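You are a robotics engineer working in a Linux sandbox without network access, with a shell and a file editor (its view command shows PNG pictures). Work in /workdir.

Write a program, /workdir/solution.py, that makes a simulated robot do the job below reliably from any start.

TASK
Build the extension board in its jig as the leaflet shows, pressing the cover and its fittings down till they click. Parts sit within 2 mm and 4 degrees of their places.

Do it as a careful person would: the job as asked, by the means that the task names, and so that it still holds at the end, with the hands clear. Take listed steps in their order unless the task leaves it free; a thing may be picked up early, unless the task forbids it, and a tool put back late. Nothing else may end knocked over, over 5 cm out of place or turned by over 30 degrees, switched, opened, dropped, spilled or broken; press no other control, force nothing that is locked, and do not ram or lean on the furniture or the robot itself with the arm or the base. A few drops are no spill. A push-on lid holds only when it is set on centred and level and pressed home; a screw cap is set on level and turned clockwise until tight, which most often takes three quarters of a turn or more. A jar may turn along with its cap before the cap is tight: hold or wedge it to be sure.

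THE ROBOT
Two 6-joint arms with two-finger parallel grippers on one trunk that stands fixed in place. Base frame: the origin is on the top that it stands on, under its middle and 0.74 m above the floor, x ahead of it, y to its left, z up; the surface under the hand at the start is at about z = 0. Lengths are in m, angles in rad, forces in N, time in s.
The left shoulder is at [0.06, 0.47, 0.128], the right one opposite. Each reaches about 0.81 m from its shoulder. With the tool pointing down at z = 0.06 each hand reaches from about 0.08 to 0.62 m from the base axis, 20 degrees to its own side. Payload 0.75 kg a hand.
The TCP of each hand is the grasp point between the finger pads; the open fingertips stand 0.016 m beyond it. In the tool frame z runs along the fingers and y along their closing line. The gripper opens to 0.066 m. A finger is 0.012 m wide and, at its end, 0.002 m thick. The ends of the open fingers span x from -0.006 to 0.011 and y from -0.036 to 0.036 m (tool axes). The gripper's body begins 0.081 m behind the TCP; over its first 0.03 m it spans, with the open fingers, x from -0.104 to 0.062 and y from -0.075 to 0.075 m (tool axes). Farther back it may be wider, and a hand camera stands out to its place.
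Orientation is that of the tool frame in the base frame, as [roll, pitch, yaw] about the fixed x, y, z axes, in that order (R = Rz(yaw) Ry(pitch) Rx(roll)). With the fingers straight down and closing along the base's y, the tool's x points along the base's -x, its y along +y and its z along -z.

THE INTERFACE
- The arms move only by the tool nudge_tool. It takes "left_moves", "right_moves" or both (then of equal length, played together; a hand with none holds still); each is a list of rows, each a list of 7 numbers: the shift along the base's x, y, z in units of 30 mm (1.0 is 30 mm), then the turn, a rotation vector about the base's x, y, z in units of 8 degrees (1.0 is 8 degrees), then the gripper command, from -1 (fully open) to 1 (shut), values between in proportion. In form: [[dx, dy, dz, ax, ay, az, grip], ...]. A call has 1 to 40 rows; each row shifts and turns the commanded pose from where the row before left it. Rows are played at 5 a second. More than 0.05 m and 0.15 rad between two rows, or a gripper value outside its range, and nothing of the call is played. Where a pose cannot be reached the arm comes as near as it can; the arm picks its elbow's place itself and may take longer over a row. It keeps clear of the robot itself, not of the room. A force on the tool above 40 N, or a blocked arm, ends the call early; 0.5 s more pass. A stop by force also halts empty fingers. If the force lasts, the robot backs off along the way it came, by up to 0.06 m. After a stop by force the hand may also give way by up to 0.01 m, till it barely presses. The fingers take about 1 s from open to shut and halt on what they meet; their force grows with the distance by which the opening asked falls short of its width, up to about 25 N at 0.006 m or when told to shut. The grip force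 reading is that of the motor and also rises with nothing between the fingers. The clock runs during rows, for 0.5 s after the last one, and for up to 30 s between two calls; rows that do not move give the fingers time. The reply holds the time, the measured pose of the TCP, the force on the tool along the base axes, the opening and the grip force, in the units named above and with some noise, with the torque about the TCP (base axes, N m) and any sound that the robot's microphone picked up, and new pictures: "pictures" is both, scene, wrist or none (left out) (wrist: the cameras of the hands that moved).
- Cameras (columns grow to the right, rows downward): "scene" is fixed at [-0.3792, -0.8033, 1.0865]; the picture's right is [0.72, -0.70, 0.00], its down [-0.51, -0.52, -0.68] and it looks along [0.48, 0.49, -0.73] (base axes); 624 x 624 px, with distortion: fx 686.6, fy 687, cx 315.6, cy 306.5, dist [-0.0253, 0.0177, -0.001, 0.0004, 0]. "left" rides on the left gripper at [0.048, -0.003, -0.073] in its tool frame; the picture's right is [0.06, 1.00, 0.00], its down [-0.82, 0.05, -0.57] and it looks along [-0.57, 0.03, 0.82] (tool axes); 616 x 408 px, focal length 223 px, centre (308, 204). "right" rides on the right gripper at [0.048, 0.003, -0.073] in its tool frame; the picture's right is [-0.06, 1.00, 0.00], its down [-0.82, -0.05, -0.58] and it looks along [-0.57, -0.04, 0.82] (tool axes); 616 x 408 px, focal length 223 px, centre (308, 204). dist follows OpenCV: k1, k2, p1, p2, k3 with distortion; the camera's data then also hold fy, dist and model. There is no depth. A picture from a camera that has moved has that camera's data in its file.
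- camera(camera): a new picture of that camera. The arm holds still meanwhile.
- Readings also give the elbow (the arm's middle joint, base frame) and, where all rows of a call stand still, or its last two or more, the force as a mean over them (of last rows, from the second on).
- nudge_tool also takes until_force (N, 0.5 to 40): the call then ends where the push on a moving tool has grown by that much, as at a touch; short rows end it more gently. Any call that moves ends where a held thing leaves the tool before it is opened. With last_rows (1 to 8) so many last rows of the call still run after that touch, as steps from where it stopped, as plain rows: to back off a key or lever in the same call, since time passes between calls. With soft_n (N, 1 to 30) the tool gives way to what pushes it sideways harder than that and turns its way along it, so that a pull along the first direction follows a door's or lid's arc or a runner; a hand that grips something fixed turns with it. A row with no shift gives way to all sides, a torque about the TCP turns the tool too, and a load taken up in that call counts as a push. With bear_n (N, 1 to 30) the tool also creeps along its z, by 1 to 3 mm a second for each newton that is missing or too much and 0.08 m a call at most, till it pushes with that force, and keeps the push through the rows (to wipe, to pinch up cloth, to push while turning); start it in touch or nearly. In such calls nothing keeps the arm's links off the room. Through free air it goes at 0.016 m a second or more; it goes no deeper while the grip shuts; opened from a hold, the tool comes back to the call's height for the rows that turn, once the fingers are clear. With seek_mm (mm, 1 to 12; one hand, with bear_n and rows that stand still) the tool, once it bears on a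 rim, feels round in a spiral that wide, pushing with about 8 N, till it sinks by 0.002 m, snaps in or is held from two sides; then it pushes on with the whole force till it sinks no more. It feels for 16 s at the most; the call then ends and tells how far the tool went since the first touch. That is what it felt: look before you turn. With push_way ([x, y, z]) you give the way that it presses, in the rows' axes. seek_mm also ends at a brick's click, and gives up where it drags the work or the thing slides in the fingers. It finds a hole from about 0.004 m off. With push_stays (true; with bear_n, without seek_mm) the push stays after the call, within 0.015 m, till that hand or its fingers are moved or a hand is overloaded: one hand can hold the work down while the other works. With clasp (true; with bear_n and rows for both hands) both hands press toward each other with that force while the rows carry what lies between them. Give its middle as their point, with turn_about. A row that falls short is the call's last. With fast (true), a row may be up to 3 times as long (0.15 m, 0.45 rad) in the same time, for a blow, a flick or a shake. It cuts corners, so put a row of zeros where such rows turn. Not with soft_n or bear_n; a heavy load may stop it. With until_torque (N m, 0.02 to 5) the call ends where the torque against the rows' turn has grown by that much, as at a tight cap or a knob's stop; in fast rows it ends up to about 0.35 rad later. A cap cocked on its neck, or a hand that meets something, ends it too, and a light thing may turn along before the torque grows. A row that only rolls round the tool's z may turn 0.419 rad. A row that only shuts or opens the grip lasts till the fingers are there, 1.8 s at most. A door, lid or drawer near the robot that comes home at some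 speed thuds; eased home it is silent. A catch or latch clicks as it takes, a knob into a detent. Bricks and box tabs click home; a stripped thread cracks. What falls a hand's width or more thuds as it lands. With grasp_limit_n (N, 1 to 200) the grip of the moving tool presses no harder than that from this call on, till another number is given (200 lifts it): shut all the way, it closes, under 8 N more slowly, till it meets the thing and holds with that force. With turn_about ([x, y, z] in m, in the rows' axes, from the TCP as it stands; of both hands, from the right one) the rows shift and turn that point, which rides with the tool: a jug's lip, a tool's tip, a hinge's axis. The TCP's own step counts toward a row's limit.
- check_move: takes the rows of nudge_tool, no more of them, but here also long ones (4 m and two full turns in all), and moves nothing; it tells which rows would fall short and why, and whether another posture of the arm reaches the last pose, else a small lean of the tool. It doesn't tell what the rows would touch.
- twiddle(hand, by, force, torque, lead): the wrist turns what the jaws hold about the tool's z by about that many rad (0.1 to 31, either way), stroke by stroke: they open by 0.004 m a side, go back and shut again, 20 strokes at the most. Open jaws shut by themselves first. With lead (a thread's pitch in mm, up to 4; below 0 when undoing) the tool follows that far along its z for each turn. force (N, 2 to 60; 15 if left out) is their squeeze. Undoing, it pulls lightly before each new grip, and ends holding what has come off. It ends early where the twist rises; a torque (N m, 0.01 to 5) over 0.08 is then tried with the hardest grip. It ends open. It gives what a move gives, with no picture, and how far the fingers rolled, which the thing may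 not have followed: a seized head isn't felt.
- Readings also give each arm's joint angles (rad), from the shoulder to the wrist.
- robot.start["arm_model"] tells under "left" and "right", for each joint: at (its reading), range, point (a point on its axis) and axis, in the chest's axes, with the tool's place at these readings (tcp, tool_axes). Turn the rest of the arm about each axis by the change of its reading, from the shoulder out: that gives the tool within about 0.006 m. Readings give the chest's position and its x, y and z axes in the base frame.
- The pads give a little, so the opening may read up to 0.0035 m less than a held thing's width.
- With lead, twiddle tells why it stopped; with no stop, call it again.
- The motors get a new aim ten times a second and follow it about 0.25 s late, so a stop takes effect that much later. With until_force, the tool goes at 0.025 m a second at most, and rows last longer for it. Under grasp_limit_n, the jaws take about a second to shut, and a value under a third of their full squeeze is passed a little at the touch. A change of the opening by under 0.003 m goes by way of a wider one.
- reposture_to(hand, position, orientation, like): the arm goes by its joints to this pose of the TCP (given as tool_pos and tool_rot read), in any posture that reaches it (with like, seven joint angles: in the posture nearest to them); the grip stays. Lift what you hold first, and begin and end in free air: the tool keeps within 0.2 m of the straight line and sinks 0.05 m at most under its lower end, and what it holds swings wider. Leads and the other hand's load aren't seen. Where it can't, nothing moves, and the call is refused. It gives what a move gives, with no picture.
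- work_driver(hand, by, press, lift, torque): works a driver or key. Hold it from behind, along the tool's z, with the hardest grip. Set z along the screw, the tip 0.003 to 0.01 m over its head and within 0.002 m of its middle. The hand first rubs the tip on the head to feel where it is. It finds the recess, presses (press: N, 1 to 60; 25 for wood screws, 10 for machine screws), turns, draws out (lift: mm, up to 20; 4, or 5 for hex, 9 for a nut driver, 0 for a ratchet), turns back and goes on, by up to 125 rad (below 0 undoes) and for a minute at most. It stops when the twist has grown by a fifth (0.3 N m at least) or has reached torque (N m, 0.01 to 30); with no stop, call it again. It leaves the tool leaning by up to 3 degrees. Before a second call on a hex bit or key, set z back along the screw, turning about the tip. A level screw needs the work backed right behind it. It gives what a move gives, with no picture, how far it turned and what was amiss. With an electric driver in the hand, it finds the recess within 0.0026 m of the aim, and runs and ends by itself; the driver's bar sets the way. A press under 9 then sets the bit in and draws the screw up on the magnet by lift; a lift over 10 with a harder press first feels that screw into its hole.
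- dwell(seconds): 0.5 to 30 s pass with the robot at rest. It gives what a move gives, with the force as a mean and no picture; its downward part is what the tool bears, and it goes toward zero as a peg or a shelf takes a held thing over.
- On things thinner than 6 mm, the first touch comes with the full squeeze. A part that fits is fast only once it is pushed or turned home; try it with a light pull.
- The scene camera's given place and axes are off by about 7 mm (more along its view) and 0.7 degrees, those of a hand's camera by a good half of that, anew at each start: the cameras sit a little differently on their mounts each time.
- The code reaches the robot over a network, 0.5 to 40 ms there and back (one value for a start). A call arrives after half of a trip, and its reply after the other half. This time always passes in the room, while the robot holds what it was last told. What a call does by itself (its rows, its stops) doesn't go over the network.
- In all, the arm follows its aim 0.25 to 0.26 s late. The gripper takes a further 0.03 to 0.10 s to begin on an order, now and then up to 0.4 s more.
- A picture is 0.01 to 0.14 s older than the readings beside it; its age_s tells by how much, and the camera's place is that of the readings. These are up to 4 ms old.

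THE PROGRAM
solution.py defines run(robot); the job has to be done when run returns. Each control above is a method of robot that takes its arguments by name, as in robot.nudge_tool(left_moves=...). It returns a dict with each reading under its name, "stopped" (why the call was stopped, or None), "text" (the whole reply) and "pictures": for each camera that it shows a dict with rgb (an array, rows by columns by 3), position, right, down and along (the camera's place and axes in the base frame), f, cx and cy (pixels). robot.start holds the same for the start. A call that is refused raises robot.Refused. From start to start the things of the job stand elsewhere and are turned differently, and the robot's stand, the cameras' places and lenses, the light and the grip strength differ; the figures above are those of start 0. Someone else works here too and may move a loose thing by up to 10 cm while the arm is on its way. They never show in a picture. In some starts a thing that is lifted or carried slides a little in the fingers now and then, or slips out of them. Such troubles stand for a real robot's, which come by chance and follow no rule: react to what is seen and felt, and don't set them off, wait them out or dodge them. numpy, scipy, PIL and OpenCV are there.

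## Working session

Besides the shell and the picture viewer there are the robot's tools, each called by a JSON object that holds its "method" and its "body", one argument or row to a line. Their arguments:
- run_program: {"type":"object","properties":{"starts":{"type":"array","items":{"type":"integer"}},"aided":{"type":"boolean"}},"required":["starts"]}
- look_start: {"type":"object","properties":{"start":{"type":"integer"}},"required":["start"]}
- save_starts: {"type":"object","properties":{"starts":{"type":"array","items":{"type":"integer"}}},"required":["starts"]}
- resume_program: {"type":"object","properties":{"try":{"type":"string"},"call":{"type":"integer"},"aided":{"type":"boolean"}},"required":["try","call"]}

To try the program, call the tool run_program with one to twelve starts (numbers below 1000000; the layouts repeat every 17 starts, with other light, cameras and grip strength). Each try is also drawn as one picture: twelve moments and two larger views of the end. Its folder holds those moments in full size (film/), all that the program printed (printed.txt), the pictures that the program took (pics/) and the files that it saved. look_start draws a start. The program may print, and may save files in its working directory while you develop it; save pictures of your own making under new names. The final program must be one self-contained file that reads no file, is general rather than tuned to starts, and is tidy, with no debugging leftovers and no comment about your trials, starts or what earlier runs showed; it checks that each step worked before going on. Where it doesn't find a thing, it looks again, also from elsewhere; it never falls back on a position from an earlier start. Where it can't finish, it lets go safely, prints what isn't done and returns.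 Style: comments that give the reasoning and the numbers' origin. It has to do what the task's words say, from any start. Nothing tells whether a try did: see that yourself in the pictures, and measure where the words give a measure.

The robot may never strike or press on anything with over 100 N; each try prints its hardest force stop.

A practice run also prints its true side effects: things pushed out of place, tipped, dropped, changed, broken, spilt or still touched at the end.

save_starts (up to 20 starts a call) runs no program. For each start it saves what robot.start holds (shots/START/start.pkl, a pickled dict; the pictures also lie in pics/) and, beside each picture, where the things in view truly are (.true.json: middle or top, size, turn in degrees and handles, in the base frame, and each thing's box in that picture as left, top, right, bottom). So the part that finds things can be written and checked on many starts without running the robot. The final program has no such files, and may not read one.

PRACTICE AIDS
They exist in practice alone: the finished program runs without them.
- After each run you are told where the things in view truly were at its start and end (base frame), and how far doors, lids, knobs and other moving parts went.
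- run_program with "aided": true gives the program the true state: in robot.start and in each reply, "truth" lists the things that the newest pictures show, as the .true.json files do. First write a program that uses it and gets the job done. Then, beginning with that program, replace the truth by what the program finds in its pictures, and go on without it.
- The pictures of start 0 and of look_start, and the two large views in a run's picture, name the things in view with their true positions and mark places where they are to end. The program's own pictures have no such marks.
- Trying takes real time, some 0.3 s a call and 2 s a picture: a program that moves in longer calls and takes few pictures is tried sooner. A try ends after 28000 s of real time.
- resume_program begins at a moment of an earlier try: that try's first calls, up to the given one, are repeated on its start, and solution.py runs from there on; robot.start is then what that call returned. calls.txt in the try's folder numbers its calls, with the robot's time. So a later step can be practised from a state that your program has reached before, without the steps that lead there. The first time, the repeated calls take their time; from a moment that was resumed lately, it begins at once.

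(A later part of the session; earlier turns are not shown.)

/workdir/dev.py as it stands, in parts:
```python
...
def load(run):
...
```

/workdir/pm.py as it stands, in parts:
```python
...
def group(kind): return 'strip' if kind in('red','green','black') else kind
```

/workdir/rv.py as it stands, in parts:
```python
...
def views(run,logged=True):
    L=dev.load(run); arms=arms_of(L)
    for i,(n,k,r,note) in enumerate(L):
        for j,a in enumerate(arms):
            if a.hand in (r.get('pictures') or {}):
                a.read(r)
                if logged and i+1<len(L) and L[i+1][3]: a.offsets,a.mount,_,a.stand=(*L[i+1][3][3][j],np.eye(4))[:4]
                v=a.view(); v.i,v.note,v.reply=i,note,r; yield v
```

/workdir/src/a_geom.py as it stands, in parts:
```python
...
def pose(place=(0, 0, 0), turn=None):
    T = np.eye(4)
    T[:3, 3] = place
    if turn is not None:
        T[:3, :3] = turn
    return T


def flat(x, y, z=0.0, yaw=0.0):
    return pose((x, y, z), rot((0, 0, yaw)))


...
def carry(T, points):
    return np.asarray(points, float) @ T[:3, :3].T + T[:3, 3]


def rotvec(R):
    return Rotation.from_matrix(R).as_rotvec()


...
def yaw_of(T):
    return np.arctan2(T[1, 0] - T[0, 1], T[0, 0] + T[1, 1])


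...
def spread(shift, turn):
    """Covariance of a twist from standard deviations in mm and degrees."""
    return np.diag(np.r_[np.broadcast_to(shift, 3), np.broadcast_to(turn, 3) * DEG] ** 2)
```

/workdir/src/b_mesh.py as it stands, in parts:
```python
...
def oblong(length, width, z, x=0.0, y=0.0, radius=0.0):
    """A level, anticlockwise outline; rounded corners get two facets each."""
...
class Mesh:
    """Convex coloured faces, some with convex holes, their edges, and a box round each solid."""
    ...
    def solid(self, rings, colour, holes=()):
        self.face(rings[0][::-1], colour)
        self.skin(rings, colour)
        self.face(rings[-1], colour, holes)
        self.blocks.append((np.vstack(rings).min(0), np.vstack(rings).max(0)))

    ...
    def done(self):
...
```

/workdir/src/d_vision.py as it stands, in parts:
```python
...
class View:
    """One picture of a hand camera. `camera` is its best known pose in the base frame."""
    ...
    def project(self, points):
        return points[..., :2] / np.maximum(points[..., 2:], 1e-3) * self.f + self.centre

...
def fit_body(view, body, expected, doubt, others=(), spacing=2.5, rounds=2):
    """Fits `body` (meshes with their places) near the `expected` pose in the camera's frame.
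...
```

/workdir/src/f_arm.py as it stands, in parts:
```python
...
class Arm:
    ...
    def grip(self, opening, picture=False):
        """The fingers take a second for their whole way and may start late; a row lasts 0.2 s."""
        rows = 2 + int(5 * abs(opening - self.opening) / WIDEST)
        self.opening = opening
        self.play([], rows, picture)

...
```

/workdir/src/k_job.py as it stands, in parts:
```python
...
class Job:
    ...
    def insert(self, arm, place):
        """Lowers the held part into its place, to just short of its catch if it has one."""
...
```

```bash
cd /workdir && cat src/c_models.py src/b_mesh.py; cat y2.py; cat w2.py
```

```text
from b_mesh import *
#<
# ---------------------------------------------------------------------------------------------
# The things of the job. Each frame lies in the middle of the foot. On the board, x runs from the
# inlet to the far end and y away from the robot, as in the leaflet's view from above. Sizes are
# the parts' own, in mm. Colours are those of level faces beside a table that looks like TABLE.
# ---------------------------------------------------------------------------------------------

TABLE, WOOD, DARK = np.array([110, 140, 110]), np.array([160, 105, 52]), np.array([50, 48, 46])
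WHITE, BLUE, RED = np.array([250, 248, 232]), np.array([84, 168, 235]), np.array([205, 52, 42])
GREEN, BRASS, STEEL = np.array([55, 150, 75]), np.array([110, 85, 22]), np.array([215, 225, 205])
ORANGE, YELLOW = np.array([245, 133, 45]), np.array([230, 185, 37])

JIG_TOP, SHELL_TOP, COVER_TOP = 10, 22, 50   # heights over the table once assembled
RECESS, SLOT = 8, 7                          # depth of the shell's channels and of the stand's slots
CHANNELS = {"red": -16, "green": 0, "black": 16}
WINDOWS = (-39, 7, 53, 99)
STRIP_COLOURS = {"red": RED, "green": GREEN, "black": DARK}
TABS = {"red": -46, "green": 0, "black": 46}
LEAFLET_LEAN = 30 * DEG


def jig_mesh():
    m, top = Mesh(), JIG_TOP
    label = m.mark(oblong(50, 12, top, -70, -44.2), RED)
    m.solid([oblong(329, 109.6, z, radius=2.6) for z in (0, top)], WOOD, [label])
    m.box(14, 24, top, top + 5.5, RED, -155.3)
    stop = ((top, 0), (top + 4, 0), (top + 8, 3))  # height, and set-back of the chamfered inner side
    for x, side in itertools.product((-108, 108), (-1, 1)):
        m.solid([oblong(24, 10 - c, z, x, side * (34.7 + c / 2)) for z, c in stop], DARK)
    for end, y, width in ((1, 0, 40), (-1, -21, 12), (-1, 21, 12)):
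        m.solid([oblong(10 - c, width, z, end * (136.7 + c / 2), y) for z, c in stop], DARK)
    return m.done()


def shell_mesh():
    m = Mesh()
    holes = [m.pit(oblong(19.8, 33.4, 12, -92), RECESS, 0.8 * WHITE, 0.7 * WHITE)]
    for name, y in CHANNELS.items():
        holes.append(m.pit(oblong(177.4, 6.4, 12, 30, y), RECESS, 0.8 * WHITE, 0.58 * WHITE))
        holes.append(m.mark(oblong(9, 9, 12, -67.1, y), STRIP_COLOURS[name]))
    m.solid([oblong(262, 58, z, radius=3.2) for z in (0, 12)], WHITE, holes)
    m.box(3, 21.6, 2, 12, DARK, -132.5)
    for x, y in itertools.product((-124.7, 124.7), (-22.1, 22.1)):
        m.solid([circle(r, z, x, y, 8) for r, z in ((2.8, 12), (2.8, 18.5), (1, 22))], WHITE)
    return m.done()


def cover_mesh():
    m = Mesh()
    holes = [oblong(35.2, 39.3, 28, x) for x in WINDOWS] + [oblong(15.2, 23.2, 28, -79)]
    holes += [circle(4.5, 28, -109, 13.5), circle(5.5, 28, -109, -13.5)]
    m.solid([oblong(262, 58, z, radius=3.4) for z in (0, 28)], BLUE,
            [m.pit(hole, 4, 0.5 * BLUE) for hole in holes])
    m.pit(oblong(252, 50, 24), 23.9, 0.25 * BLUE, 0.45 * TABLE)
    return m.done()


def strip_mesh(name):
    m = Mesh()
    m.box(176, 5.1, 0, 8, STRIP_COLOURS[name])
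    m.box(174, 3.2, 8, 9.6, 1.1 * BRASS)
    for x, y in itertools.product(WINDOWS, (-2, 2)):
        m.box(10, 0.8, 8, 13.5, 1.1 * BRASS, x - 30, y)
    m.box(15.7, 7.8, 8, 22.7, STRIP_COLOURS[name], TABS[name])
    return m.done()


def terminal_mesh():
    m = Mesh()
    screws = [m.mark(circle(2.75, 18.8, x, y, 10), 0.7 * BRASS) for x in (-4.5, 4.5) for y in (-10, 0, 10)]
    m.solid([oblong(18.3, 32.1, z) for z in (0, 18.8)], ORANGE, screws)
    return m.done()


def socket_mesh():
    m = Mesh(gloss=0.8)
    holes = [m.mark(circle(r, 18.9, x, y, 12), 0.7 * DARK)
             for r, x, y in ((3.9, 0, 11.2), (2.9, -9.5, -11), (2.9, 9.5, -11))]
    m.box(34, 38, 0, 11.5, 0.6 * WHITE)
    m.solid([oblong(39.8, 45.8, z, radius=2.5) for z in (11.5, 18.9)], WHITE, holes)
    return m.done()


def switch_mesh():
    m = Mesh(gloss=0.25)
    m.box(14, 22, 0, 11, DARK)
    m.solid([oblong(18.6, 27.7, z, radius=1.2) for z in (11, 18)], DARK)
    rocker = oblong(12.2, 20.2, 20.6, 0, -0.4)
    rocker[:, 2] += np.sign(rocker[:, 1])
    m.solid([oblong(12.2, 20.2, 18, 0, -0.4), rocker], RED)
    return m.done()


def turned_mesh(stem, head, colour):
    m = Mesh(gloss=0.37)
    m.solid([circle(stem, z) for z in (0, head[0][1])], STEEL)
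    m.solid([circle(r, z) for r, z in head], colour)
    m.done().sharp[:] = False  # with the glints on it, only its outline is to be trusted
    return m


def stand_mesh():
    m = Mesh()
    slots = [m.pit(oblong(179.4, 7.2, 12, 0, y), SLOT, 0.7 * WOOD, 0.45 * WOOD) for y in (-33, 0, 33)]
    m.solid([oblong(200, 100, z, radius=3) for z in (0, 12)], WOOD, slots)
    return m.done()


def block_mesh():
    m = Mesh()
    holes = [m.mark(circle(5, 14, x, 0, 12), 0.25 * WOOD) for x in (-22, 22)]
    m.solid([oblong(90, 40, z, radius=3) for z in (0, 14)], WOOD, holes)
    return m.done()


def leaflet_mesh():
    """The easel's face with its two large drawings. Its frame lies in the middle of the front edge."""
    m = Mesh()

    def leaning(outline):
        return np.array([[x, y * np.sin(LEAFLET_LEAN), y * np.cos(LEAFLET_LEAN)] for x, y, *_ in outline])

    jigs = leaning(oblong(181, 62, 0, 102, 47)), leaning([(-175, 60), (-52, 13), (-20, 36), (-150, 86)])
    boards = leaning(oblong(146, 35, 0, 102, 47)), leaning([(-152, 60), (-56, 27), (-41, 41), (-142, 79)])
    for jig, board in zip(jigs, boards):
        m.face(jig, 0.75 * WOOD, [m.mark(board, 0.7 * BLUE)])
    m.face(leaning(oblong(420, 306, 0, 0, 153)), 0.85 * WHITE, jigs)
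    return m.done()


def finger_mesh(side):
    """A finger's blade in the tool's frame, with the inner side of its tip at y = 0."""
    m, rings = Mesh(), []
    for z, front, back, inner, outer in ((-43, 20.4, -22.3, 5.9, 27.5), (15, 9.0, -0.9, -0.1, 1.7)):
        ring = np.array([[front, outer, z], [back, outer, z], [back, inner, z], [front, inner, z]])
        rings.append((ring * [1, side, 1])[::side])
    m.solid(rings, 0.6 * DARK)
    m.done().sharp[:] = False  # its dark faces cannot be told apart: only the outline is of use
    return m


FINGERS = {side: finger_mesh(side) for side in (1, -1)}
FINGERTIP = np.array([4.0, 0, 15.5])  # midway between the middles of both tips, in the tool's frame


class Kind:
    """What is known about one sort of thing.

    grips: (turn of the closing line from the part's y, width there); grip_at: where the fingertips
    go; slide: how far along x the grip may be moved; turns: turns about z that leave it the same;
    depth: how far it goes into its place; clicks: whether it has to be pressed home.
    """

    def __init__(self, name, mesh, grips=(), grip_at=(0, 0, 0), slide=0, turns=1, depth=0, clicks=False):
        self.name, self.mesh, self.grips, self.grip_at = name, mesh, grips, np.array(grip_at, float)
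        self.slide, self.turns, self.depth, self.clicks = slide, turns, depth, clicks
        self.body = [(mesh, np.eye(4))]
        self.top = mesh.high[2]
        self.radius = np.linalg.norm(np.maximum(mesh.high, -mesh.low)[:2])
        # Any higher than this over its place, it may be standing on the rim; a long one with one end.
        self.proud = depth - 4 if self.radius < 50 else depth / 2 - 0.5
        self.gauge = 35 < (mesh.high - mesh.low)[1] < 120  # broad and level, so of use for the calibration


QUARTER = np.pi / 2
ROUND = 12  # a round part is tried at this many turns
JIG, LEAFLET = Kind("jig", jig_mesh()), Kind("leaflet", leaflet_mesh())
STAND, BLOCK = Kind("strip stand", stand_mesh(), turns=2), Kind("small parts stand", block_mesh(), turns=2)
# The fingertips stay 1 to 3 mm over whatever the part comes to rest in.
SHELL = Kind("shell", shell_mesh(), [(0, 58)], (0, 0, 3), slide=40, depth=8)
COVER = Kind("cover", cover_mesh(), [(0, 58)], (0, 0, 11), slide=40, depth=10, clicks=True)
STRIPS = {name: Kind(name + " strip", strip_mesh(name), [(0, 8)], (TABS[name], 0, 14.5),
                     turns=1 if TABS[name] else 2, depth=RECESS) for name in CHANNELS}
TERMINAL = Kind("terminal block", terminal_mesh(), [(0, 32), (QUARTER, 18)], (0, 0, 9.5),
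                turns=2, depth=RECESS)
SOCKET = Kind("socket", socket_mesh(), [(0, 46), (QUARTER, 40)], (0, 0, 11), depth=11, clicks=True)
SWITCH = Kind("switch", switch_mesh(), [(0, 28), (QUARTER, 19)], (0, 0, 11), depth=11, clicks=True)
LENS = Kind("pilot lens", turned_mesh(3.6, ((5.9, 9), (5.9, 18), (3.6, 20.7)), YELLOW),
            [(k * np.pi / 6, 12) for k in range(6)], (0, 0, 9), turns=ROUND, depth=9, clicks=True)
FUSE = Kind("fuse holder", turned_mesh(4.4, ((6.9, 9), (6.9, 20.8)), DARK),
            [(k * np.pi / 6, 14) for k in range(6)], (0, 0, 9), turns=ROUND, depth=9, clicks=True)

# The leaflet's steps in their order: each part with its place in the jig's frame.
STEPS = ([(SHELL, flat(0, 0, JIG_TOP))]
         + [(STRIPS[name], flat(30, y, SHELL_TOP - RECESS)) for name, y in CHANNELS.items()]
         + [(TERMINAL, flat(-92, 0, SHELL_TOP - RECESS)), (COVER, flat(0, 0, SHELL_TOP))]
         + [(kind, flat(x, y, COVER_TOP - kind.depth)) for kind, x, y in
            [(SOCKET, x, 0) for x in WINDOWS] + [(SWITCH, -79, 0), (LENS, -109, 13.5), (FUSE, -109, -13.5)]])
# Large things are sought first, so that no piece of them is taken for a small one.
SOUGHT = (LEAFLET, JIG, STAND, COVER, SHELL, BLOCK, SOCKET, TERMINAL, *STRIPS.values(), SWITCH, LENS, FUSE)
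COUNTS = {kind: len(WINDOWS) if kind is SOCKET else 1 for kind in SOUGHT}
from a_geom import *
#<
# ---------------------------------------------------------------------------------------------
# Meshes
# ---------------------------------------------------------------------------------------------

def oblong(length, width, z, x=0.0, y=0.0, radius=0.0):
    """A level, anticlockwise outline; rounded corners get two facets each."""
    points = []
    for quarter, (sx, sy) in enumerate(((1, 1), (-1, 1), (-1, -1), (1, -1))):
        for angle in (np.array([0, 0.5, 1]) + quarter) * np.pi / 2 if radius else [0]:
            points.append([x + sx * (length / 2 - radius) + radius * np.cos(angle),
                           y + sy * (width / 2 - radius) + radius * np.sin(angle), z])
    return np.array(points)


def circle(radius, z, x=0.0, y=0.0, sides=16):
    angles = np.arange(sides) * 2 * np.pi / sides
    radius = radius * (1 + (np.pi / sides) ** 2 / 3)  # gives the polygon the circle's area
    return np.c_[x + radius * np.cos(angles), y + radius * np.sin(angles), np.full(sides, z)]


class Mesh:
    """Convex coloured faces, some with convex holes, their edges, and a box round each solid."""

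    def __init__(self, gloss=0.0):
        self.faces, self.colours, self.blocks = [], [], []
        self.gloss = gloss  # how brightly its upright faces mirror the table

    def face(self, outline, colour, holes=()):
        self.faces.append([np.asarray(outline, float), *holes])
        self.colours.append(colour)

    def skin(self, rings, colour):
        """Walls between outlines. Going upward they face out, going downward they line a hole."""
        for low, high in zip(rings, rings[1:]):
            for i in range(len(low)):
                self.face([low[i - 1], low[i], high[i], high[i - 1]], colour)

    def solid(self, rings, colour, holes=()):
        self.face(rings[0][::-1], colour)
        self.skin(rings, colour)
        self.face(rings[-1], colour, holes)
        self.blocks.append((np.vstack(rings).min(0), np.vstack(rings).max(0)))

    def mark(self, outline, colour):
        """A flat patch of colour. Its outline is returned, to be cut out of the face round it."""
        self.face(outline, colour)
        return outline

    def pit(self, outline, depth, wall, floor=None):
        """Lines a hole. Its outline is returned, to be cut out of the face round it."""
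        self.skin([outline, outline - [0, 0, depth]], wall)
        if floor is not None:
            self.face(outline - [0, 0, depth], floor)
        return outline

    def box(self, length, width, bottom, top, colour, x=0.0, y=0.0):
        self.solid([oblong(length, width, z, x, y) for z in (bottom, top)], colour)

    def done(self):
        self.colours = np.array(self.colours, float)
        outlines = [rings[0] for rings in self.faces]
        normals = np.array([np.cross(o, np.roll(o, -1, 0)).sum(0) for o in outlines])
        self.normals = normals / np.linalg.norm(normals, axis=1)[:, None]
        self.anchors = np.array([o[0] for o in outlines])
        rings = [ring for face in self.faces for ring in face]
        self.corners = np.vstack(rings)
        self.successors = np.vstack([np.roll(ring, -1, 0) for ring in rings])
        bounds = np.cumsum([0] + [len(ring) for ring in rings])
        spans = iter(zip(bounds, bounds[1:]))
        self.spans = [[slice(*next(spans)) for _ in face] for face in self.faces]
        self.starts = np.array([span[0].start for span in self.spans])
        shared = {}
        for f, span in enumerate(self.spans):
            for i in range(span[0].start, span[-1].stop):
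                ends = (tuple(self.corners[i].round(3)), tuple(self.successors[i].round(3)))
                shared.setdefault(frozenset(ends), []).append((i, f))
        self.edges = np.array([users[0][0] for users in shared.values()])
        self.sides = np.array([(users[0][1], users[-1][1]) for users in shared.values()])
        a, b = self.sides.T
        self.sharp = ((a == b) | ((self.normals[a] * self.normals[b]).sum(1) < 0.8)
                      | (self.colours[a] != self.colours[b]).any(1))
        self.low, self.high = self.corners.min(0), self.corners.max(0)
        return self
import sys; from cs import *
kind=sys.argv[1]; phases=sys.argv[2].split(','); n=int(sys.argv[3]); sc=float(sys.argv[4]); ims=[]; seen=set()
for o in SET[::-1]:
    if o['kind']==kind and o['phase'] in phases and (o['run'],o['phase']) not in seen and len(ims)<2*n and good(o,4):
        seen.add((o['run'],o['phase'])); v=view_of(o); T=inv(v.camera)@o['T']; m=NAMES[kind].mesh
        c=v.project(carry(T,(m.low+m.high)/2)); h=int(sys.argv[5]); roi=[int(c[0]-h),int(c[1]-h),int(c[0]+h),int(c[1]+h)]
        im=overlay(v,[],sc,roi); cv2.putText(im,o['run'][-2:]+' %d'%o['i'],(3,14),0,.5,(0,255,255),1); ims.append(im)
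        r=cv2.resize(np.clip(255*(render(v,[(m,T)]+others_of(o,v))/255)**.8,0,255).astype(np.uint8),None,fx=sc,fy=sc,interpolation=cv2.INTER_CUBIC); x0,y0,x1,y1=[int(a*sc) for a in roi]; ims.append(r[y0:y1,x0:x1])
tile(ims,6,'v/a.png')
"""w2.py RUN x0 y0 x1 y1 scale cols calls...: raw crops, and with believed poses"""
import sys; from rv import *
NAMES={k.name:k for k in SOUGHT}
run=sys.argv[1]; roi=[int(a) for a in sys.argv[2:6]]; sc=float(sys.argv[6]); cols=int(sys.argv[7]); calls=[int(a) for a in sys.argv[8:] if a.isdigit()]
L=dev.load(run); ims=[]
for v in views(run):
    if v.i in calls:
        note=L[min(v.i+1,len(L)-1)][3]
        items=[(NAMES[n].mesh,inv(v.camera)@T) for n,T,s in note[2] if n!='leaflet']
        im=overlay(v,[],sc,roi); cv2.putText(im,str(v.i),(3,18),0,.6,(0,255,255),2); ims.append(im)
        if 'model' in sys.argv:
            r=cv2.resize(np.clip(255*(render(v,items)/255)**.8,0,255).astype(np.uint8),None,fx=sc,fy=sc,interpolation=cv2.INTER_CUBIC); x0,y0,x1,y1=[int(a*sc) for a in roi]; ims.append(r[y0:y1,x0:x1])
        if 'edges' in sys.argv: ims.append(overlay(v,items,sc,roi))
tile(ims,cols,'v/a.png')
```

```bash
cd /workdir && export OMP_NUM_THREADS=1 && cat rv.py | head -60; cat > z8.py <<'E'
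import sys; from rv import *
ims=[]
for run in sys.argv[1:]:
    L=dev.load(run); n=0; last=None
    for v in views(run):
        note=L[v.i][3]
        if not note or note[0]!='switch' or note[1] not in ('side','close','hover'): continue
        nxt=L[min(v.i+1,len(L)-1)][3]; Ts=[T for nme,T,s in nxt[2] if nme=='switch']
        t=[t for t in L[v.i][2]['truth'] if 'switch' in t['name']]
        if not Ts or not t or note[1]=='hover': continue
        T=flat(*Ts[0][:3,3],t[0]['yaw']*DEG); eye=carry(inv(T),v.camera[:3,3]); az=np.degrees(np.arctan2(eye[1],eye[0])); el=np.degrees(np.arcsin(eye[2]/np.linalg.norm(eye)))
        if last is not None and abs(az-last)<15: continue
        last=az; n+=1
        if n>4: break
        c=v.project(carry(inv(v.camera)@T,[0,0,14])); h=44*100/np.linalg.norm(eye); 
        M=np.array([[150/h,0,150-c[0]*150/h],[0,150/h,150-c[1]*150/h]])
        im=cv2.warpAffine(np.array(L[v.i][2]['pictures'][v.hand]['rgb'])[...,::-1].copy(),M,(300,300),flags=cv2.INTER_CUBIC)
        im=(255*(im/255.)**.7).astype(np.uint8)
        p=(v.project(carry(inv(v.camera)@T,[[0,16,18],[0,22,18]]))@M[:,:2].T+M[:,2]).astype(int); cv2.arrowedLine(im,tuple(p[0]),tuple(p[1]),(0,255,255),2)
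        cv2.putText(im,'%s %d az%.0f el%.0f d%.0f'%(run[-2:],v.i,az,el,np.linalg.norm(eye)),(3,14),0,.5,(0,255,255),1); ims.append(im)
while len(ims)%5: ims.append(ims[0]*0)
cv2.imwrite('v/a.png',np.vstack([np.hstack(ims[i:i+5]) for i in range(0,len(ims),5)]))
E
python z8.py 024_start19 024_start20 024_start22 024_start24 024_start25 024_start27 024_start28
```

```text
"""Views of a logged run, with the calibration that the run had (or none)."""
from vis import *
from h_room import *
from lay import truth,shot_truth,KIND
class R: pass
def arms_of(L):
    r=R(); r.start=L[0][2]; return [Arm(r,h) for h in('left','right')]
def views(run,logged=True):
    L=dev.load(run); arms=arms_of(L)
    for i,(n,k,r,note) in enumerate(L):
        for j,a in enumerate(arms):
            if a.hand in (r.get('pictures') or {}):
                a.read(r)
                if logged and i+1<len(L) and L[i+1][3]: a.offsets,a.mount,_,a.stand=(*L[i+1][3][3][j],np.eye(4))[:4]
                v=a.view(); v.i,v.note,v.reply=i,note,r; yield vTraceback (most recent call last):
  File "/workdir/z8.py", line 17, in <module>
    im=cv2.warpAffine(np.array(L[v.i][2]['pictures'][v.hand]['rgb'])[...,::-1].copy(),M,(300,300),flags=cv2.INTER_CUBIC)
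                                                     ^^^^^^
AttributeError: 'View' object has no attribute 'hand'
```

```bash
cd /workdir && export OMP_NUM_THREADS=1 && sed -i 's/\[v.hand\]/[v.arm.hand]/' z8.py && python z8.py 024_start19 024_start20 024_start22 024_start24 024_start25 024_start27 024_start28
```

```text
(no output)
```

View /workdir/v/a.png

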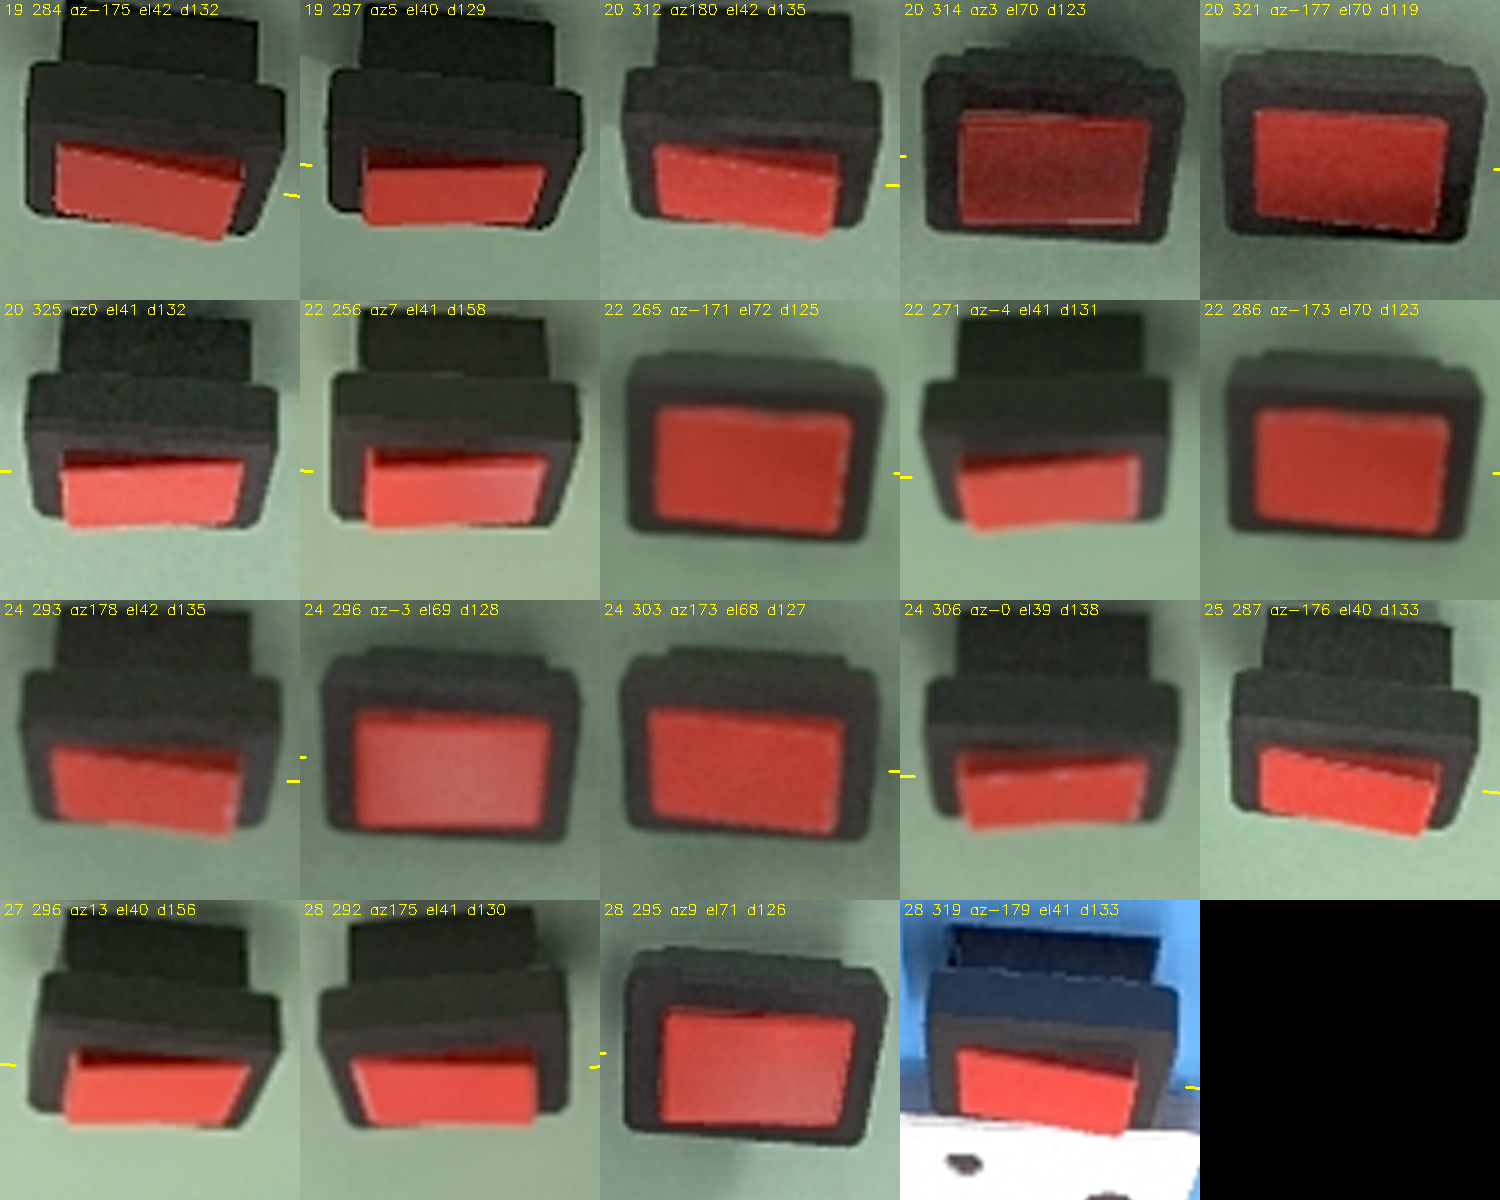

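```bash
cd /workdir && export OMP_NUM_THREADS=1 && sed -n 1,257p src/d_vision.py | grep -n "def \|^class " ; sed -n '/^def fit_body/,$p' src/d_vision.py; cat cs.py | head -40
```

```text
12:def slopes(profiles):
21:class View:
24:    def __init__(self, picture, camera):
39:    def from_above(pitch):
43:    def project(self, points):
46:    def rays(self, uv):
50:    def ground(self, uv, z):
56:    def shows(self, uv, margin=1):
61:    def sample(self, uv):
66:    def cast(self, scene, uv):
103:    def edge_points(self, mesh, T, spacing):
124:class Edges:
127:    def __init__(self, view, body, T, others, reach, spacing, most=450):
153:    def _match(self, scene, reach):
156:        def line(half):
180:    def offsets(self, T):
188:    def nearest(self, moved, width):
196:class Fit:
199:    def __init__(self, T):
204:def settle(edges, T, expected, stiffness, widths):
223:def fit_body(view, body, expected, doubt, others=(), spacing=2.5, rounds=2):
def fit_body(view, body, expected, doubt, others=(), spacing=2.5, rounds=2):
    """Fits `body` (meshes with their places) near the `expected` pose in the camera's frame.

    `doubt` is the covariance of that pose as a twist in the body's frame, and `others` are meshes
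    with poses in the camera's frame that hide the body or show behind it.
    """
    others, stiffness, fit = list(others), np.linalg.inv(doubt), Fit(expected)
    root = np.linalg.cholesky((doubt + doubt.T) / 2)
    middle = np.mean([carry(place, (m.low + m.high) / 2) for m, place in body], 0)
    blur = np.sqrt(np.linalg.eigvalsh(doubt[:3, :3])[-1]) * view.f / np.linalg.norm(carry(expected, middle))
    edges = Edges(view, body, expected, others, np.clip(3 * blur + 3, 5, 30), spacing, 250)
    if edges.count < 8:
        return fit
    # Many poses are tried on the score curves at once, in ever smaller clouds round the best.
    J = edges.offsets(expected)[1] @ root
    random, best = np.random.default_rng(0), np.zeros((1, 6))
    scale = max(np.sqrt((J ** 2).sum(1).mean()), 0.5)
    for size in (1.3, 0.5, 0.2, 0.08):
        if size < 1 and size * scale < 0.4:
            break
        tried = np.vstack([best, best[np.arange(900) % len(best)] + size * random.normal(size=(900, 6))])
        slack = int(np.clip(0.5 * size * scale / STEP, 1, 7))
        curves = ndimage.gaussian_filter1d(ndimage.maximum_filter1d(edges.score, slack, 1), slack / 2, 1)
        at = np.round(tried @ J.T / STEP).astype(int) + edges.reach
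        curves = np.pad(curves, ((0, 0), (1, 1)))
        merit = curves[np.arange(edges.count), np.clip(at + 1, 0, 2 * edges.reach + 2)] @ edges.vote / edges.vote.sum()
        best = tried[np.argsort(0.003 * (tried ** 2).sum(1) - merit)[:12]]
    fit = max((settle(edges, expected @ from_twist(root @ guess), expected, stiffness, (2, 1.5, 1, 0.7))
               for guess in best[:3]), key=lambda f: f.quality - 0.003 * f.surprise)
    for _ in range(rounds):
        edges = Edges(view, body, fit.T, others, 4, spacing)
        if edges.count < 8:
            return Fit(expected)
        fit = settle(edges, fit.T, expected, stiffness, (1.5, 1, 0.7, 0.5, 0.5))
    return fit
import pickle; from rv import *
NAMES={k.name:k for k in SOUGHT}
SET=pickle.load(open('closeset.pkl','rb'))
def view_of(o):
    v=View(dict(rgb=cv2.imdecode(o['png'],1),f=o['f'],cx=o['centre'][0]+.5,cy=o['centre'][1]+.5),o['camera'])
    v.hidden=np.unpackbits(o['hidden'])[:408*616].reshape(408,616)>0; return v
def others_of(o,v): return [(NAMES[n].mesh,inv(v.camera)@T) for n,T in o['others']]
def good(o,d=3,t=2.5): return o['truth'] is not None and abs(o['truth'][2])<d and np.hypot(*o['truth'][:2])<9 and abs(o['truth'][3])<5 and o['truth'][4]<t+o['truth'][5]
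def crop(v,mesh,T,scale,items=None,pad=8,most=None):
    uv=v.project(carry(T,mesh.corners)); lo=np.maximum(uv.min(0)-pad,0); hi=np.minimum(uv.max(0)+pad,v.size)
    return overlay(v,items or [],scale,[lo[0],lo[1],hi[0],hi[1]])
```

```bash
cd /workdir && export OMP_NUM_THREADS=1 && cat > z9.py <<'E'
import sys,glob,pickle,os; from rv import *
if not os.path.exists('sw.pkl'):
    out=[]
    for d in sorted(glob.glob('runs/02[1-4]_*/log.pkl')):
        run=d.split('/')[1]; L=dev.load(run)
        for v in views(run):
            note=L[v.i][3]
            if not note or note[0]!='switch' or note[1] not in ('side','close'): continue
            nxt=L[min(v.i+1,len(L)-1)][3]; Ts=[T for nme,T,s in nxt[2] if nme=='switch']
            t=[t for t in L[v.i][2]['truth'] if 'switch' in t['name']]
            if not Ts or not t or Ts[0][2,3]>1: continue
            T=Ts[0]
            if np.cos(yaw_of(T)-t[0]['yaw']*DEG)<0: T=T@flat(0,0,0,np.pi)
            out.append((run,v.i,note[1],dict(L[v.i][2]['pictures'][v.arm.hand]),v.camera,v.hidden,T))
    pickle.dump(out,open('sw.pkl','wb'))
S=pickle.load(open('sw.pkl','rb'))
def mesh(mid,tilt,y=0,l=20.2,w=12.2,g=.25):
    m = Mesh(gloss=g)
    m.box(14, 22, 0, 11, DARK)
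    m.solid([oblong(18.6, 27.7, z, radius=1.2) for z in (11, 18)], DARK)
    rocker = oblong(w, l, mid, 0, y)
    rocker[:, 2] += tilt*np.sign(rocker[:, 1])
    m.solid([oblong(w, l, 18, 0, y), rocker], RED)
    return m.done()
V=[]
for run,i,ph,p,cam,hid,T in S:
    v=View(dict(p,rgb=cv2.imdecode(p['png'],1)),cam); v.hidden=hid; V.append(v)
for args in eval(sys.argv[1]):
    m=mesh(*args); res={'side':[],'close':[]}; Q=[]
    for (run,i,ph,p,cam,hid,T),v in zip(S,V):
        f=[fit_body(v,[(m,np.eye(4))],inv(cam)@T@flat(0,0,0,a),spread((1.5,1.5,.5),(.4,.4,3))) for a in (0,np.pi)]
        res[ph].append(f[0].quality*np.sqrt(f[0].count)-f[1].quality*np.sqrt(f[1].count)); Q.append(f[0].quality)
    print(args,np.mean(Q).round(3),'side',np.sort(res['side']).round(1),'close',np.sort(res['close']).round(1))
E
python z9.py "[(20.6,1,-.4),(20,1.45,0),(20.3,1.45,0),(20.3,1.45,-.4),(20.6,1.45,-.4),(20.3,1.8,-.2),(20.6,2,-.2)]"
```

```text
(20.6, 1, -0.4) 0.559 side [0.4 0.4 0.5 0.6 0.7 0.7 0.7 0.8 0.8 0.9 0.9 1.  1.  1.1 1.3 2.2] close [-0.5  0.3  0.3  0.3  0.4  0.4  0.4  0.5  0.5  0.5  0.6  0.7  0.7  0.7  0.7  0.9  0.9  0.9  0.9  1.   1.   1.1]
(20, 1.45, 0) 0.549 side [0.6 0.6 0.8 0.8 0.8 0.9 1.  1.  1.  1.  1.1 1.1 1.1 1.4 1.5 2.1] close [-0.7 -0.4 -0.3 -0.2 -0.2 -0.1 -0.1 -0.1 -0.  -0.   0.   0.   0.   0.1  0.1  0.1  0.1  0.1  0.1  0.2  0.2  0.5]
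(20.3, 1.45, 0) 0.549 side [0.5 0.6 0.7 0.9 0.9 1.  1.  1.  1.  1.1 1.1 1.1 1.1 1.2 1.3 2.3] close [-0.6 -0.3 -0.2 -0.  -0.  -0.  -0.   0.   0.   0.1  0.1  0.1  0.2  0.2  0.2  0.2  0.2  0.2  0.3  0.3  0.3  0.4]
(20.3, 1.45, -0.4) 0.565 side [0.6 0.7 0.7 1.  1.  1.1 1.1 1.2 1.2 1.2 1.2 1.4 1.4 1.4 1.5 2.6] close [-0.5  0.3  0.3  0.3  0.3  0.4  0.4  0.5  0.5  0.5  0.6  0.6  0.7  0.7  0.7  0.7  0.8  0.8  0.9  1.   1.   1.1]
(20.6, 1.45, -0.4) 0.558 side [0.3 0.4 0.6 0.9 0.9 0.9 0.9 0.9 0.9 1.  1.  1.1 1.1 1.1 1.4 2.5] close [-0.5  0.4  0.4  0.4  0.4  0.4  0.4  0.5  0.5  0.5  0.7  0.7  0.8  0.8  0.8  0.9  1.   1.   1.   1.1  1.1  1.2]
(20.3, 1.8, -0.2) 0.55 side [0.5 0.6 0.6 0.8 0.8 0.9 0.9 0.9 1.  1.  1.  1.1 1.1 1.2 1.3 2.4] close [-0.6  0.   0.1  0.1  0.2  0.2  0.3  0.3  0.3  0.3  0.3  0.3  0.3  0.5  0.5  0.5  0.6  0.6  0.6  0.6  0.7  0.9]
(20.6, 2, -0.2) 0.539 side [0.3 0.3 0.5 0.6 0.7 0.7 0.8 0.8 0.8 0.8 0.8 0.8 0.9 0.9 1.1 2. ] close [-0.6  0.2  0.2  0.2  0.3  0.3  0.3  0.3  0.3  0.4  0.4  0.5  0.5  0.5  0.5  0.5  0.6  0.7  0.7  0.8  0.9  0.9]
```

```bash
cd /workdir && export OMP_NUM_THREADS=1 && sed -i "s/('side','close'): continue/('side','close','hover'): continue/; s/res={'side':\[\],'close':\[\]}/res={'side':[],'close':[],'hover':[]}/; s/'close',np.sort(res\['close'\]).round(1))/'close',np.sort(res['close']).round(1),'hover',np.array(res['hover']).round(1))/" z9.py && rm sw.pkl && python z9.py "[(20.6,1,-.4),(20.3,1.45,-.4)]"; sed -n '/def locate/,$p' src/i_search.py; python - <<'E'
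import dev,numpy as np
L=dev.load('024_start22')
for i in range(255,270):
    n=L[i+1][3]; T=[T for nme,T,s in n[2] if nme=='switch'][0]; print(i,L[i][3][1],np.degrees(np.arctan2(T[1,0],T[0,0])).round(),[t['yaw'] for t in L[i][2].get('truth') or () if 'switch' in t['name']],L[i][2]['left_tool_rot'])
E
```

```text
(20.6, 1, -0.4) 0.563 side [0.4 0.4 0.5 0.6 0.7 0.7 0.7 0.8 0.8 0.9 0.9 1.  1.  1.1 1.3 2.2] close [-0.5  0.3  0.3  0.3  0.4  0.4  0.4  0.5  0.5  0.5  0.6  0.7  0.7  0.7  0.7  0.9  0.9  0.9  0.9  1.   1.   1.1] hover [ 0.3  0.5  0.1  0.4 -0.   0.5  0.5  0.2  0.2  0.4  0.2  0.1  0.4  0.   0.4  0.2  0.3  0.4  0.5  0.4  0.4  0.4  0.3  0.2  0.6 -0.2  0.3  0.2  0.2  0.4  0.1  0.3  0.1  0.4  0.2  0.4  0.1  0.2  0.2
  0.6 -0.5  0.3  0.2  0.3  0.5  0.6  0.3  0.4  0.2  0.4  0.4  0.6  0.3  0.2  0.4  0.2  0.3  0.3  0.2  0.4]
(20.3, 1.45, -0.4) 0.563 side [0.6 0.7 0.7 1.  1.  1.1 1.1 1.2 1.2 1.2 1.2 1.4 1.4 1.4 1.5 2.6] close [-0.5  0.3  0.3  0.3  0.3  0.4  0.4  0.5  0.5  0.5  0.6  0.6  0.7  0.7  0.7  0.7  0.8  0.8  0.9  1.   1.   1.1] hover [ 0.4  0.5  0.1  0.3  0.3  0.4  0.5  0.3  0.2  0.4  0.2  0.2  0.4  0.3  0.3  0.3  0.3  0.3  0.4  0.4  0.5  0.4  0.3  0.3  0.5  0.3  0.2  0.3  0.2  0.5  0.1  0.2  0.1  0.4  0.2  0.5  0.2  0.2  0.2
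  0.6 -0.   0.4  0.2  0.4  0.5  0.6  0.3  0.3  0.2  0.4  0.1  0.4  0.3  0.2  0.4  0.1  0.3  0.4  0.2  0.5]
    def locate(self, rest, least_share, near=None, within=8, tried=(), any_turn=False):
        """The best place, anywhere or `within` so many mm of a pose: (score, share in sight, pose)."""
        plain, random = self.plain[self.spots], self.random
        gains = np.tile(-0.6 * self.plain, (len(rest.palette), 1, 1))
        places = [np.zeros((0, 4))]
        for label in np.unique(rest.labels):
            gain = 0.25 + 0.75 * self.match(rest.palette[label]) - plain
            gains[label][self.spots] = np.maximum(gain, -0.6)
            # Guesses put a probe on a pixel of its colour, at any turn.
            v, u = (index[(gain > 0.6) & ~self.blind[self.spots]] for index in self.spots)
            feet = self.view.ground(np.c_[u, v], 10)
            fitting = (self.table[v, u] > 0) & self.room.holds(feet) & (command(self.view.camera, feet) > 0)
            if near is None and fitting.sum() > 5:
                probes = np.repeat(rest.probes[rest.labels == label], min(10 + fitting.sum() // 4, 25), 0)
                pick = random.choice(np.flatnonzero(fitting), len(probes))
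                uv, yaw = np.c_[u[pick], v[pick]], random.uniform(-np.pi, np.pi, len(probes))
                if rest.kind is LEAFLET:  # it faces the robot
                    yaw = yaw / 6 - QUARTER
                floor = self.room.height(self.view.ground(uv, probes[:, 2:]), rest.kind)
                spot = self.view.ground(uv, (probes[:, 2] + floor)[:, None])
                spot = spot[:, 0] + 1j * spot[:, 1] - (probes[:, 0] + 1j * probes[:, 1]) * np.exp(1j * yaw)
                places.append(np.c_[spot.real, spot.imag, floor, yaw])
        if near is not None:
            places.append(rest.place(near) + random.normal(size=(400, 4)) * random.uniform(0, 1, (400, 1))
                          * [within, within, 0, 0.1])
            places[-1][:, 3] += any_turn * random.uniform(-np.pi, np.pi, 400)
        places, gains = np.vstack(places), gains.reshape(len(gains), -1)
        # The best guesses breed, in ever finer steps. Unrelated ones are kept so as not to get stuck.
        for size in (0.12 * rest.radius + 2, 0.06 * rest.radius + 1.5, 0.02 * rest.radius + 1, 1, 0):
            places = places[self.room.holds(places) & (command(self.view.camera, places, rest.radius) > 0)]
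            for T in tried:
                places = places[np.linalg.norm(places - rest.place(T), axis=1) > 25]
            places[:, 2] = self.room.height(places, rest.kind)
            if not len(places):
                return 0, 0, None
            score, share = self.judge(rest, gains, places)
            # Where a picture leaves the place open, as along a half-seen part, the expected one wins.
            astray = 0 if near is None else np.linalg.norm((places - rest.place(near))[:, :2], axis=1) / within
            order = np.argsort(2 * np.maximum(least_share + 0.05 - share, 0) + 0.04 * astray - 0.2 * share - score)
            if not size or score[order[0]] < 0.05:
                break
            cells = np.round(places[order] / [3 * size, 3 * size, np.inf, 3 * size / rest.radius])
            places = places[order[np.sort(np.unique(cells[:200], axis=0, return_index=True)[1])[:12]]]
            # Copies turned end for end about the topmost probes keep a tab in place.
            pivot = rest.probes[rest.probes[:, 2] > rest.probes[:, 2].max() - 1, :2].mean(0) @ [1, 1j]
            shift = 2 * pivot * np.exp(1j * places[:3, 3])
            places = np.vstack([places, places[:3] + np.c_[shift.real, shift.imag, 0 * shift.real, np.pi + 0 * shift.real]])
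            steps = random.normal(size=(360, 4)) * [size, size, 0, size / rest.radius]
            places = np.vstack([places, np.tile(places, (360, 1))[:360] + steps * random.uniform(0.2, 1, (360, 1))])
        return score[order[0]], share[order[0]], flat(*places[order[0]]) @ rest.T
255 press 52.0 [-130.0] [-3.135, 0.0, -3.133]
256 side -130.0 [-130.0] [-3.135, 0.0, -3.133]
257 hover -130.0 [-130.0] [-3.135, 0.0, -3.133]
258 hover -130.0 [-130.0] [-3.135, 0.0, -3.133]
259 hover 51.0 [-130.0] [3.134, 0.011, 0.878]
260 hover -129.0 [-130.0] [3.141, -0.011, -2.246]
261 hover 51.0 [-130.0] [-3.13, 0.007, 0.894]
262 hover 51.0 [-130.0] [3.135, -0.007, -2.246]
263 close -129.0 [-130.0] [-3.136, -0.01, -2.243]
264 hover -129.0 [-130.0] [3.136, 0.01, 0.899]
265 close 51.0 [-130.0] [3.136, 0.009, 0.894]
266 hover -129.0 [-130.0] [-3.126, -0.014, -2.25]
267 hover 51.0 [-130.0] [3.124, 0.018, 0.901]
268 hover -129.0 [-130.0] [-3.119, -0.019, -2.26]
269 recover -129.0 [-130.0] [-3.124, -0.019, -2.26]
```

```bash
cd /workdir && cat > solution.py <<'E'
import sys; sys.path.insert(0,'/workdir'); sys.path.insert(0,'/workdir/src')
from h_room import *
import pickle,re
def run(robot):
    arm=Arm(robot,'right')
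    def row(a,b,g): return np.r_[(b-a)[:3,3]/30,rotvec(b[:3,:3]@a[:3,:3].T)/(8*DEG),g].tolist()
    T0=arm.tool
    for opening in (66,0):
      arm.grip(opening)
      for g in (-1,1):
        u=X; R=rot(Z*80*DEG)@DOWN
        at=lambda r:pose(arm.shoulder*[1,1,0]+u*r+Z*25,R)
        ways=[T0,pose(T0[:3,3],R)]+[at(r) for r in 200-3*np.arange(30)]
        r=robot.check_move(right_moves=[row(a,b,g) for a,b in zip(ways,ways[1:])])
        print(opening,g,re.search(r'\(row.*',r['text']).group(0)[:60])
    # a failing row, then one that is free again
    ways=[T0,pose(T0[:3,3],R),at(200),at(110),at(220)]
    print(robot.check_move(right_moves=[row(a,b,g) for a,b in zip(ways,ways[1:])]))
    ways=[T0,pose(T0[:3,3],R),at(200)]
    print(robot.check_move(right_moves=[row(a,b,g) for a,b in zip(ways,ways[1:])]))
E
```

```text
(no output)
```

{"method": "run_program", "body": {
  "starts": [26],
  "aided": true
}}

```text
start 26: the program ran to its end; ended at 4 s after 8 calls; force stops 0; side effects: none; picture: runs/026_start26/film.png
truly, at the start (base frame, m): white lower shell middle [0.222, 0.357, 0.011], turned 83.0 degrees; red contact strip middle [0.454, -0.388, 0.012], turned -66.0 degrees; green contact strip middle [0.044, -0.313, 0.012], turned -110.0 degrees; black contact strip middle [0.2, -0.279, 0.017], turned -89.0 degrees; terminal block middle [0.112, 0.066, 0.01], turned -21.0 degrees; blue cover middle [0.325, 0.022, 0.014], turned 93.0 degrees; socket insert middle [0.104, -0.024, 0.01], turned 165.0 degrees; socket insert middle [0.42, -0.245, 0.01], turned 159.0 degrees; socket insert middle [0.364, -0.378, 0.01], turned 78.0 degrees; socket insert middle [0.207, -0.445, 0.01], turned 154.0 degrees; switch module middle [0.352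, 0.284, 0.011], turned 169.0 degrees; fuse holder middle [0.313, 0.184, 0.011], turned -114.0 degrees; pilot lens middle [0.425, 0.266, 0.01], turned -70.0 degrees; strip stand middle [0.233, -0.278, 0.006], turned -89.0 degrees; leaflet middle [0.499, 0.025, 0.133], turned -90.0 degrees; small parts stand middle [0.305, 0.395, 0.007], turned -90.0 degrees
truly, at the end (base frame, m): white lower shell middle [0.222, 0.357, 0.011], turned 83.0 degrees; red contact strip middle [0.454, -0.388, 0.012], turned -66.0 degrees; green contact strip middle [0.044, -0.313, 0.012], turned -110.0 degrees; black contact strip middle [0.2, -0.279, 0.017], turned -89.0 degrees; terminal block middle [0.112, 0.066, 0.01], turned -21.0 degrees; blue cover middle [0.325, 0.022, 0.014], turned 93.0 degrees; socket insert middle [0.104, -0.024, 0.01], turned 165.0 degrees; socket insert middle [0.42, -0.245, 0.01], turned 159.0 degrees; socket insert middle [0.364, -0.378, 0.01], turned 78.0 degrees; socket insert middle [0.207, -0.445, 0.01], turned 154.0 degrees; switch module middle [0.352, 0.284, 0.011], turned 169.0 degrees; fuse holder middle [0.313, 0.184, 0.011], turned -114.0 degrees; pilot lens middle [0.425, 0.266, 0.01], turned -70.0 degrees; strip stand middle [0.233, -0.278, 0.006], turned -89.0 degrees; leaflet middle [0.499, 0.025, 0.133], turned -90.0 degrees; small parts stand middle [0.305, 0.395, 0.007], turned -90.0 degrees
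[0.09, 0.04, 0.014], 'yaw': -90.0, 'tilt': 0, 'foot_top_z': [0.0, 0.014]}], 'pictures': {}}
{'stopped': None, 'text': 'every row is in reach', 'every row is in reach': '', 'truth': [{'name': 'white lower shell', 'centre': [0.222, 0.357, 0.011], 'size': [0.265, 0.058, 0.022], 'yaw': 83.0, 'tilt': 0, 'foot_top_z': [0.0, 0.022]}, {'name': 'red contact strip', 'centre': [0.454, -0.388, 0.012], 'size': [0.176, 0.008, 0.023], 'yaw': -66.0, 'tilt': 0, 'foot_top_z': [0.0, 0.023]}, {'name': 'green contact strip', 'centre': [0.044, -0.313, 0.012], 'size': [0.176, 0.008, 0.023], 'yaw': -110.0, 'tilt': 0, 'foot_top_z': [0.0, 0.023]}, {'name': 'black contact strip', 'centre': [0.2, -0.279, 0.017], 'size': [0.176, 0.008, 0.023], 'yaw': -89.0, 'tilt': 0, 'foot_top_z': [0.005, 0.028]}, {'name': 'terminal block', 'centre': [0.112, 0.066, 0.01], 'size': [0.018, 0.032, 0.019], 'yaw': -21.0, 'tilt': 0, 'foot_top_z': [0.0, 0.019]}, {'name': 'blue cover', 'centre': [0.325, 0.022, 0.014], 'size': [0.262, 0.058, 0.028], 'yaw': 93.0, 'tilt': 0, 'foot_top_z': [0.0, 0.028]}, {'name': 'socket insert', 'centre': [0.104, -0.024, 0.01], 'size': [0.04, 0.046, 0.019], 'yaw': 165.0, 'tilt': 0, 'foot_top_z': [0.0, 0.019]}, {'name': 'socket insert', 'centre': [0.42, -0.245, 0.01], 'size': [0.04, 0.046, 0.019], 'yaw': 159.0, 'tilt': 0, 'foot_top_z': [0.0, 0.019]}, {'name': 'socket insert', 'centre': [0.364, -0.378, 0.01], 'size': [0.04, 0.046, 0.019], 'yaw': 78.0, 'tilt': 0, 'foot_top_z': [0.0, 0.019]}, {'name': 'socket insert', 'centre': [0.207, -0.445, 0.01], 'size': [0.04, 0.046, 0.019], 'yaw': 154.0, 'tilt': 0, 'foot_top_z': [0.0, 0.019]}, {'name': 'switch module', 'centre': [0.352, 0.284, 0.011], 'size': [0.019, 0.028, 0.022], 'yaw': 169.0, 'tilt': 0, 'foot_top_z': [0.0, 0.022]}, {'name': 'fuse holder',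 'centre': [0.313, 0.184, 0.011], 'size': [0.014, 0.014, 0.021], 'yaw': -114.0, 'tilt': 0, 'foot_top_z': [0.0, 0.021]}, {'name': 'pilot lens', 'centre': [0.425, 0.266, 0.01], 'size': [0.012, 0.012, 0.02], 'yaw': -70.0, 'tilt': 0, 'foot_top_z': [0.0, 0.021]}, {'name': 'strip stand', 'centre': [0.233, -0.278, 0.006], 'size': [0.2, 0.1, 0.012], 'yaw': -89.0, 'tilt': 0, 'foot_top_z': [0.0, 0.012]}, {'name': 'leaflet', 'centre': [0.499, 0.025, 0.133], 'size': [0.42, 0.193, 0.265], 'yaw': -90.0, 'tilt': 0, 'foot_top_z': [0.0, 0.265]}, {'name': 'small parts stand', 'centre': [0.305, 0.395, 0.007], 'size': [0.09, 0.04, 0.014], 'yaw': -90.0, 'tilt': 0, 'foot_top_z': [0.0, 0.014]}], 'pictures': {}}
```

```bash
cd /workdir && cut -c1-330 runs/026_start26/printed.txt
```

```text
66 -1 (row 12: the arm would meet the robot's body; short by 0.003
66 1 (row 12: the arm would meet the robot's body; short by 0.003
0 -1 (row 23: the arm would meet the robot's body; short by 0.004
0 1 (row 23: the arm would meet the robot's body; short by 0.004
{'stopped': None, 'text': "right hand would fall short: row 3 (row 3: the arm would meet the robot's body; short by 0.031 m and 0.0 rad; another posture of the arm reaches the last pose)", 'right hand would fall short': "row 3 (row 3: the arm would meet the robot's body; short by 0.031 m and 0.0 rad; another posture of the arm r
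{'stopped': None, 'text': 'every row is in reach', 'every row is in reach': '', 'truth': [{'name': 'white lower shell', 'centre': [0.222, 0.357, 0.011], 'size': [0.265, 0.058, 0.022], 'yaw': 83.0, 'tilt': 0, 'foot_top_z': [0.0, 0.022]}, {'name': 'red contact strip', 'centre': [0.454, -0.388, 0.012], 'size': [0.176, 0.008, 0.023]
```

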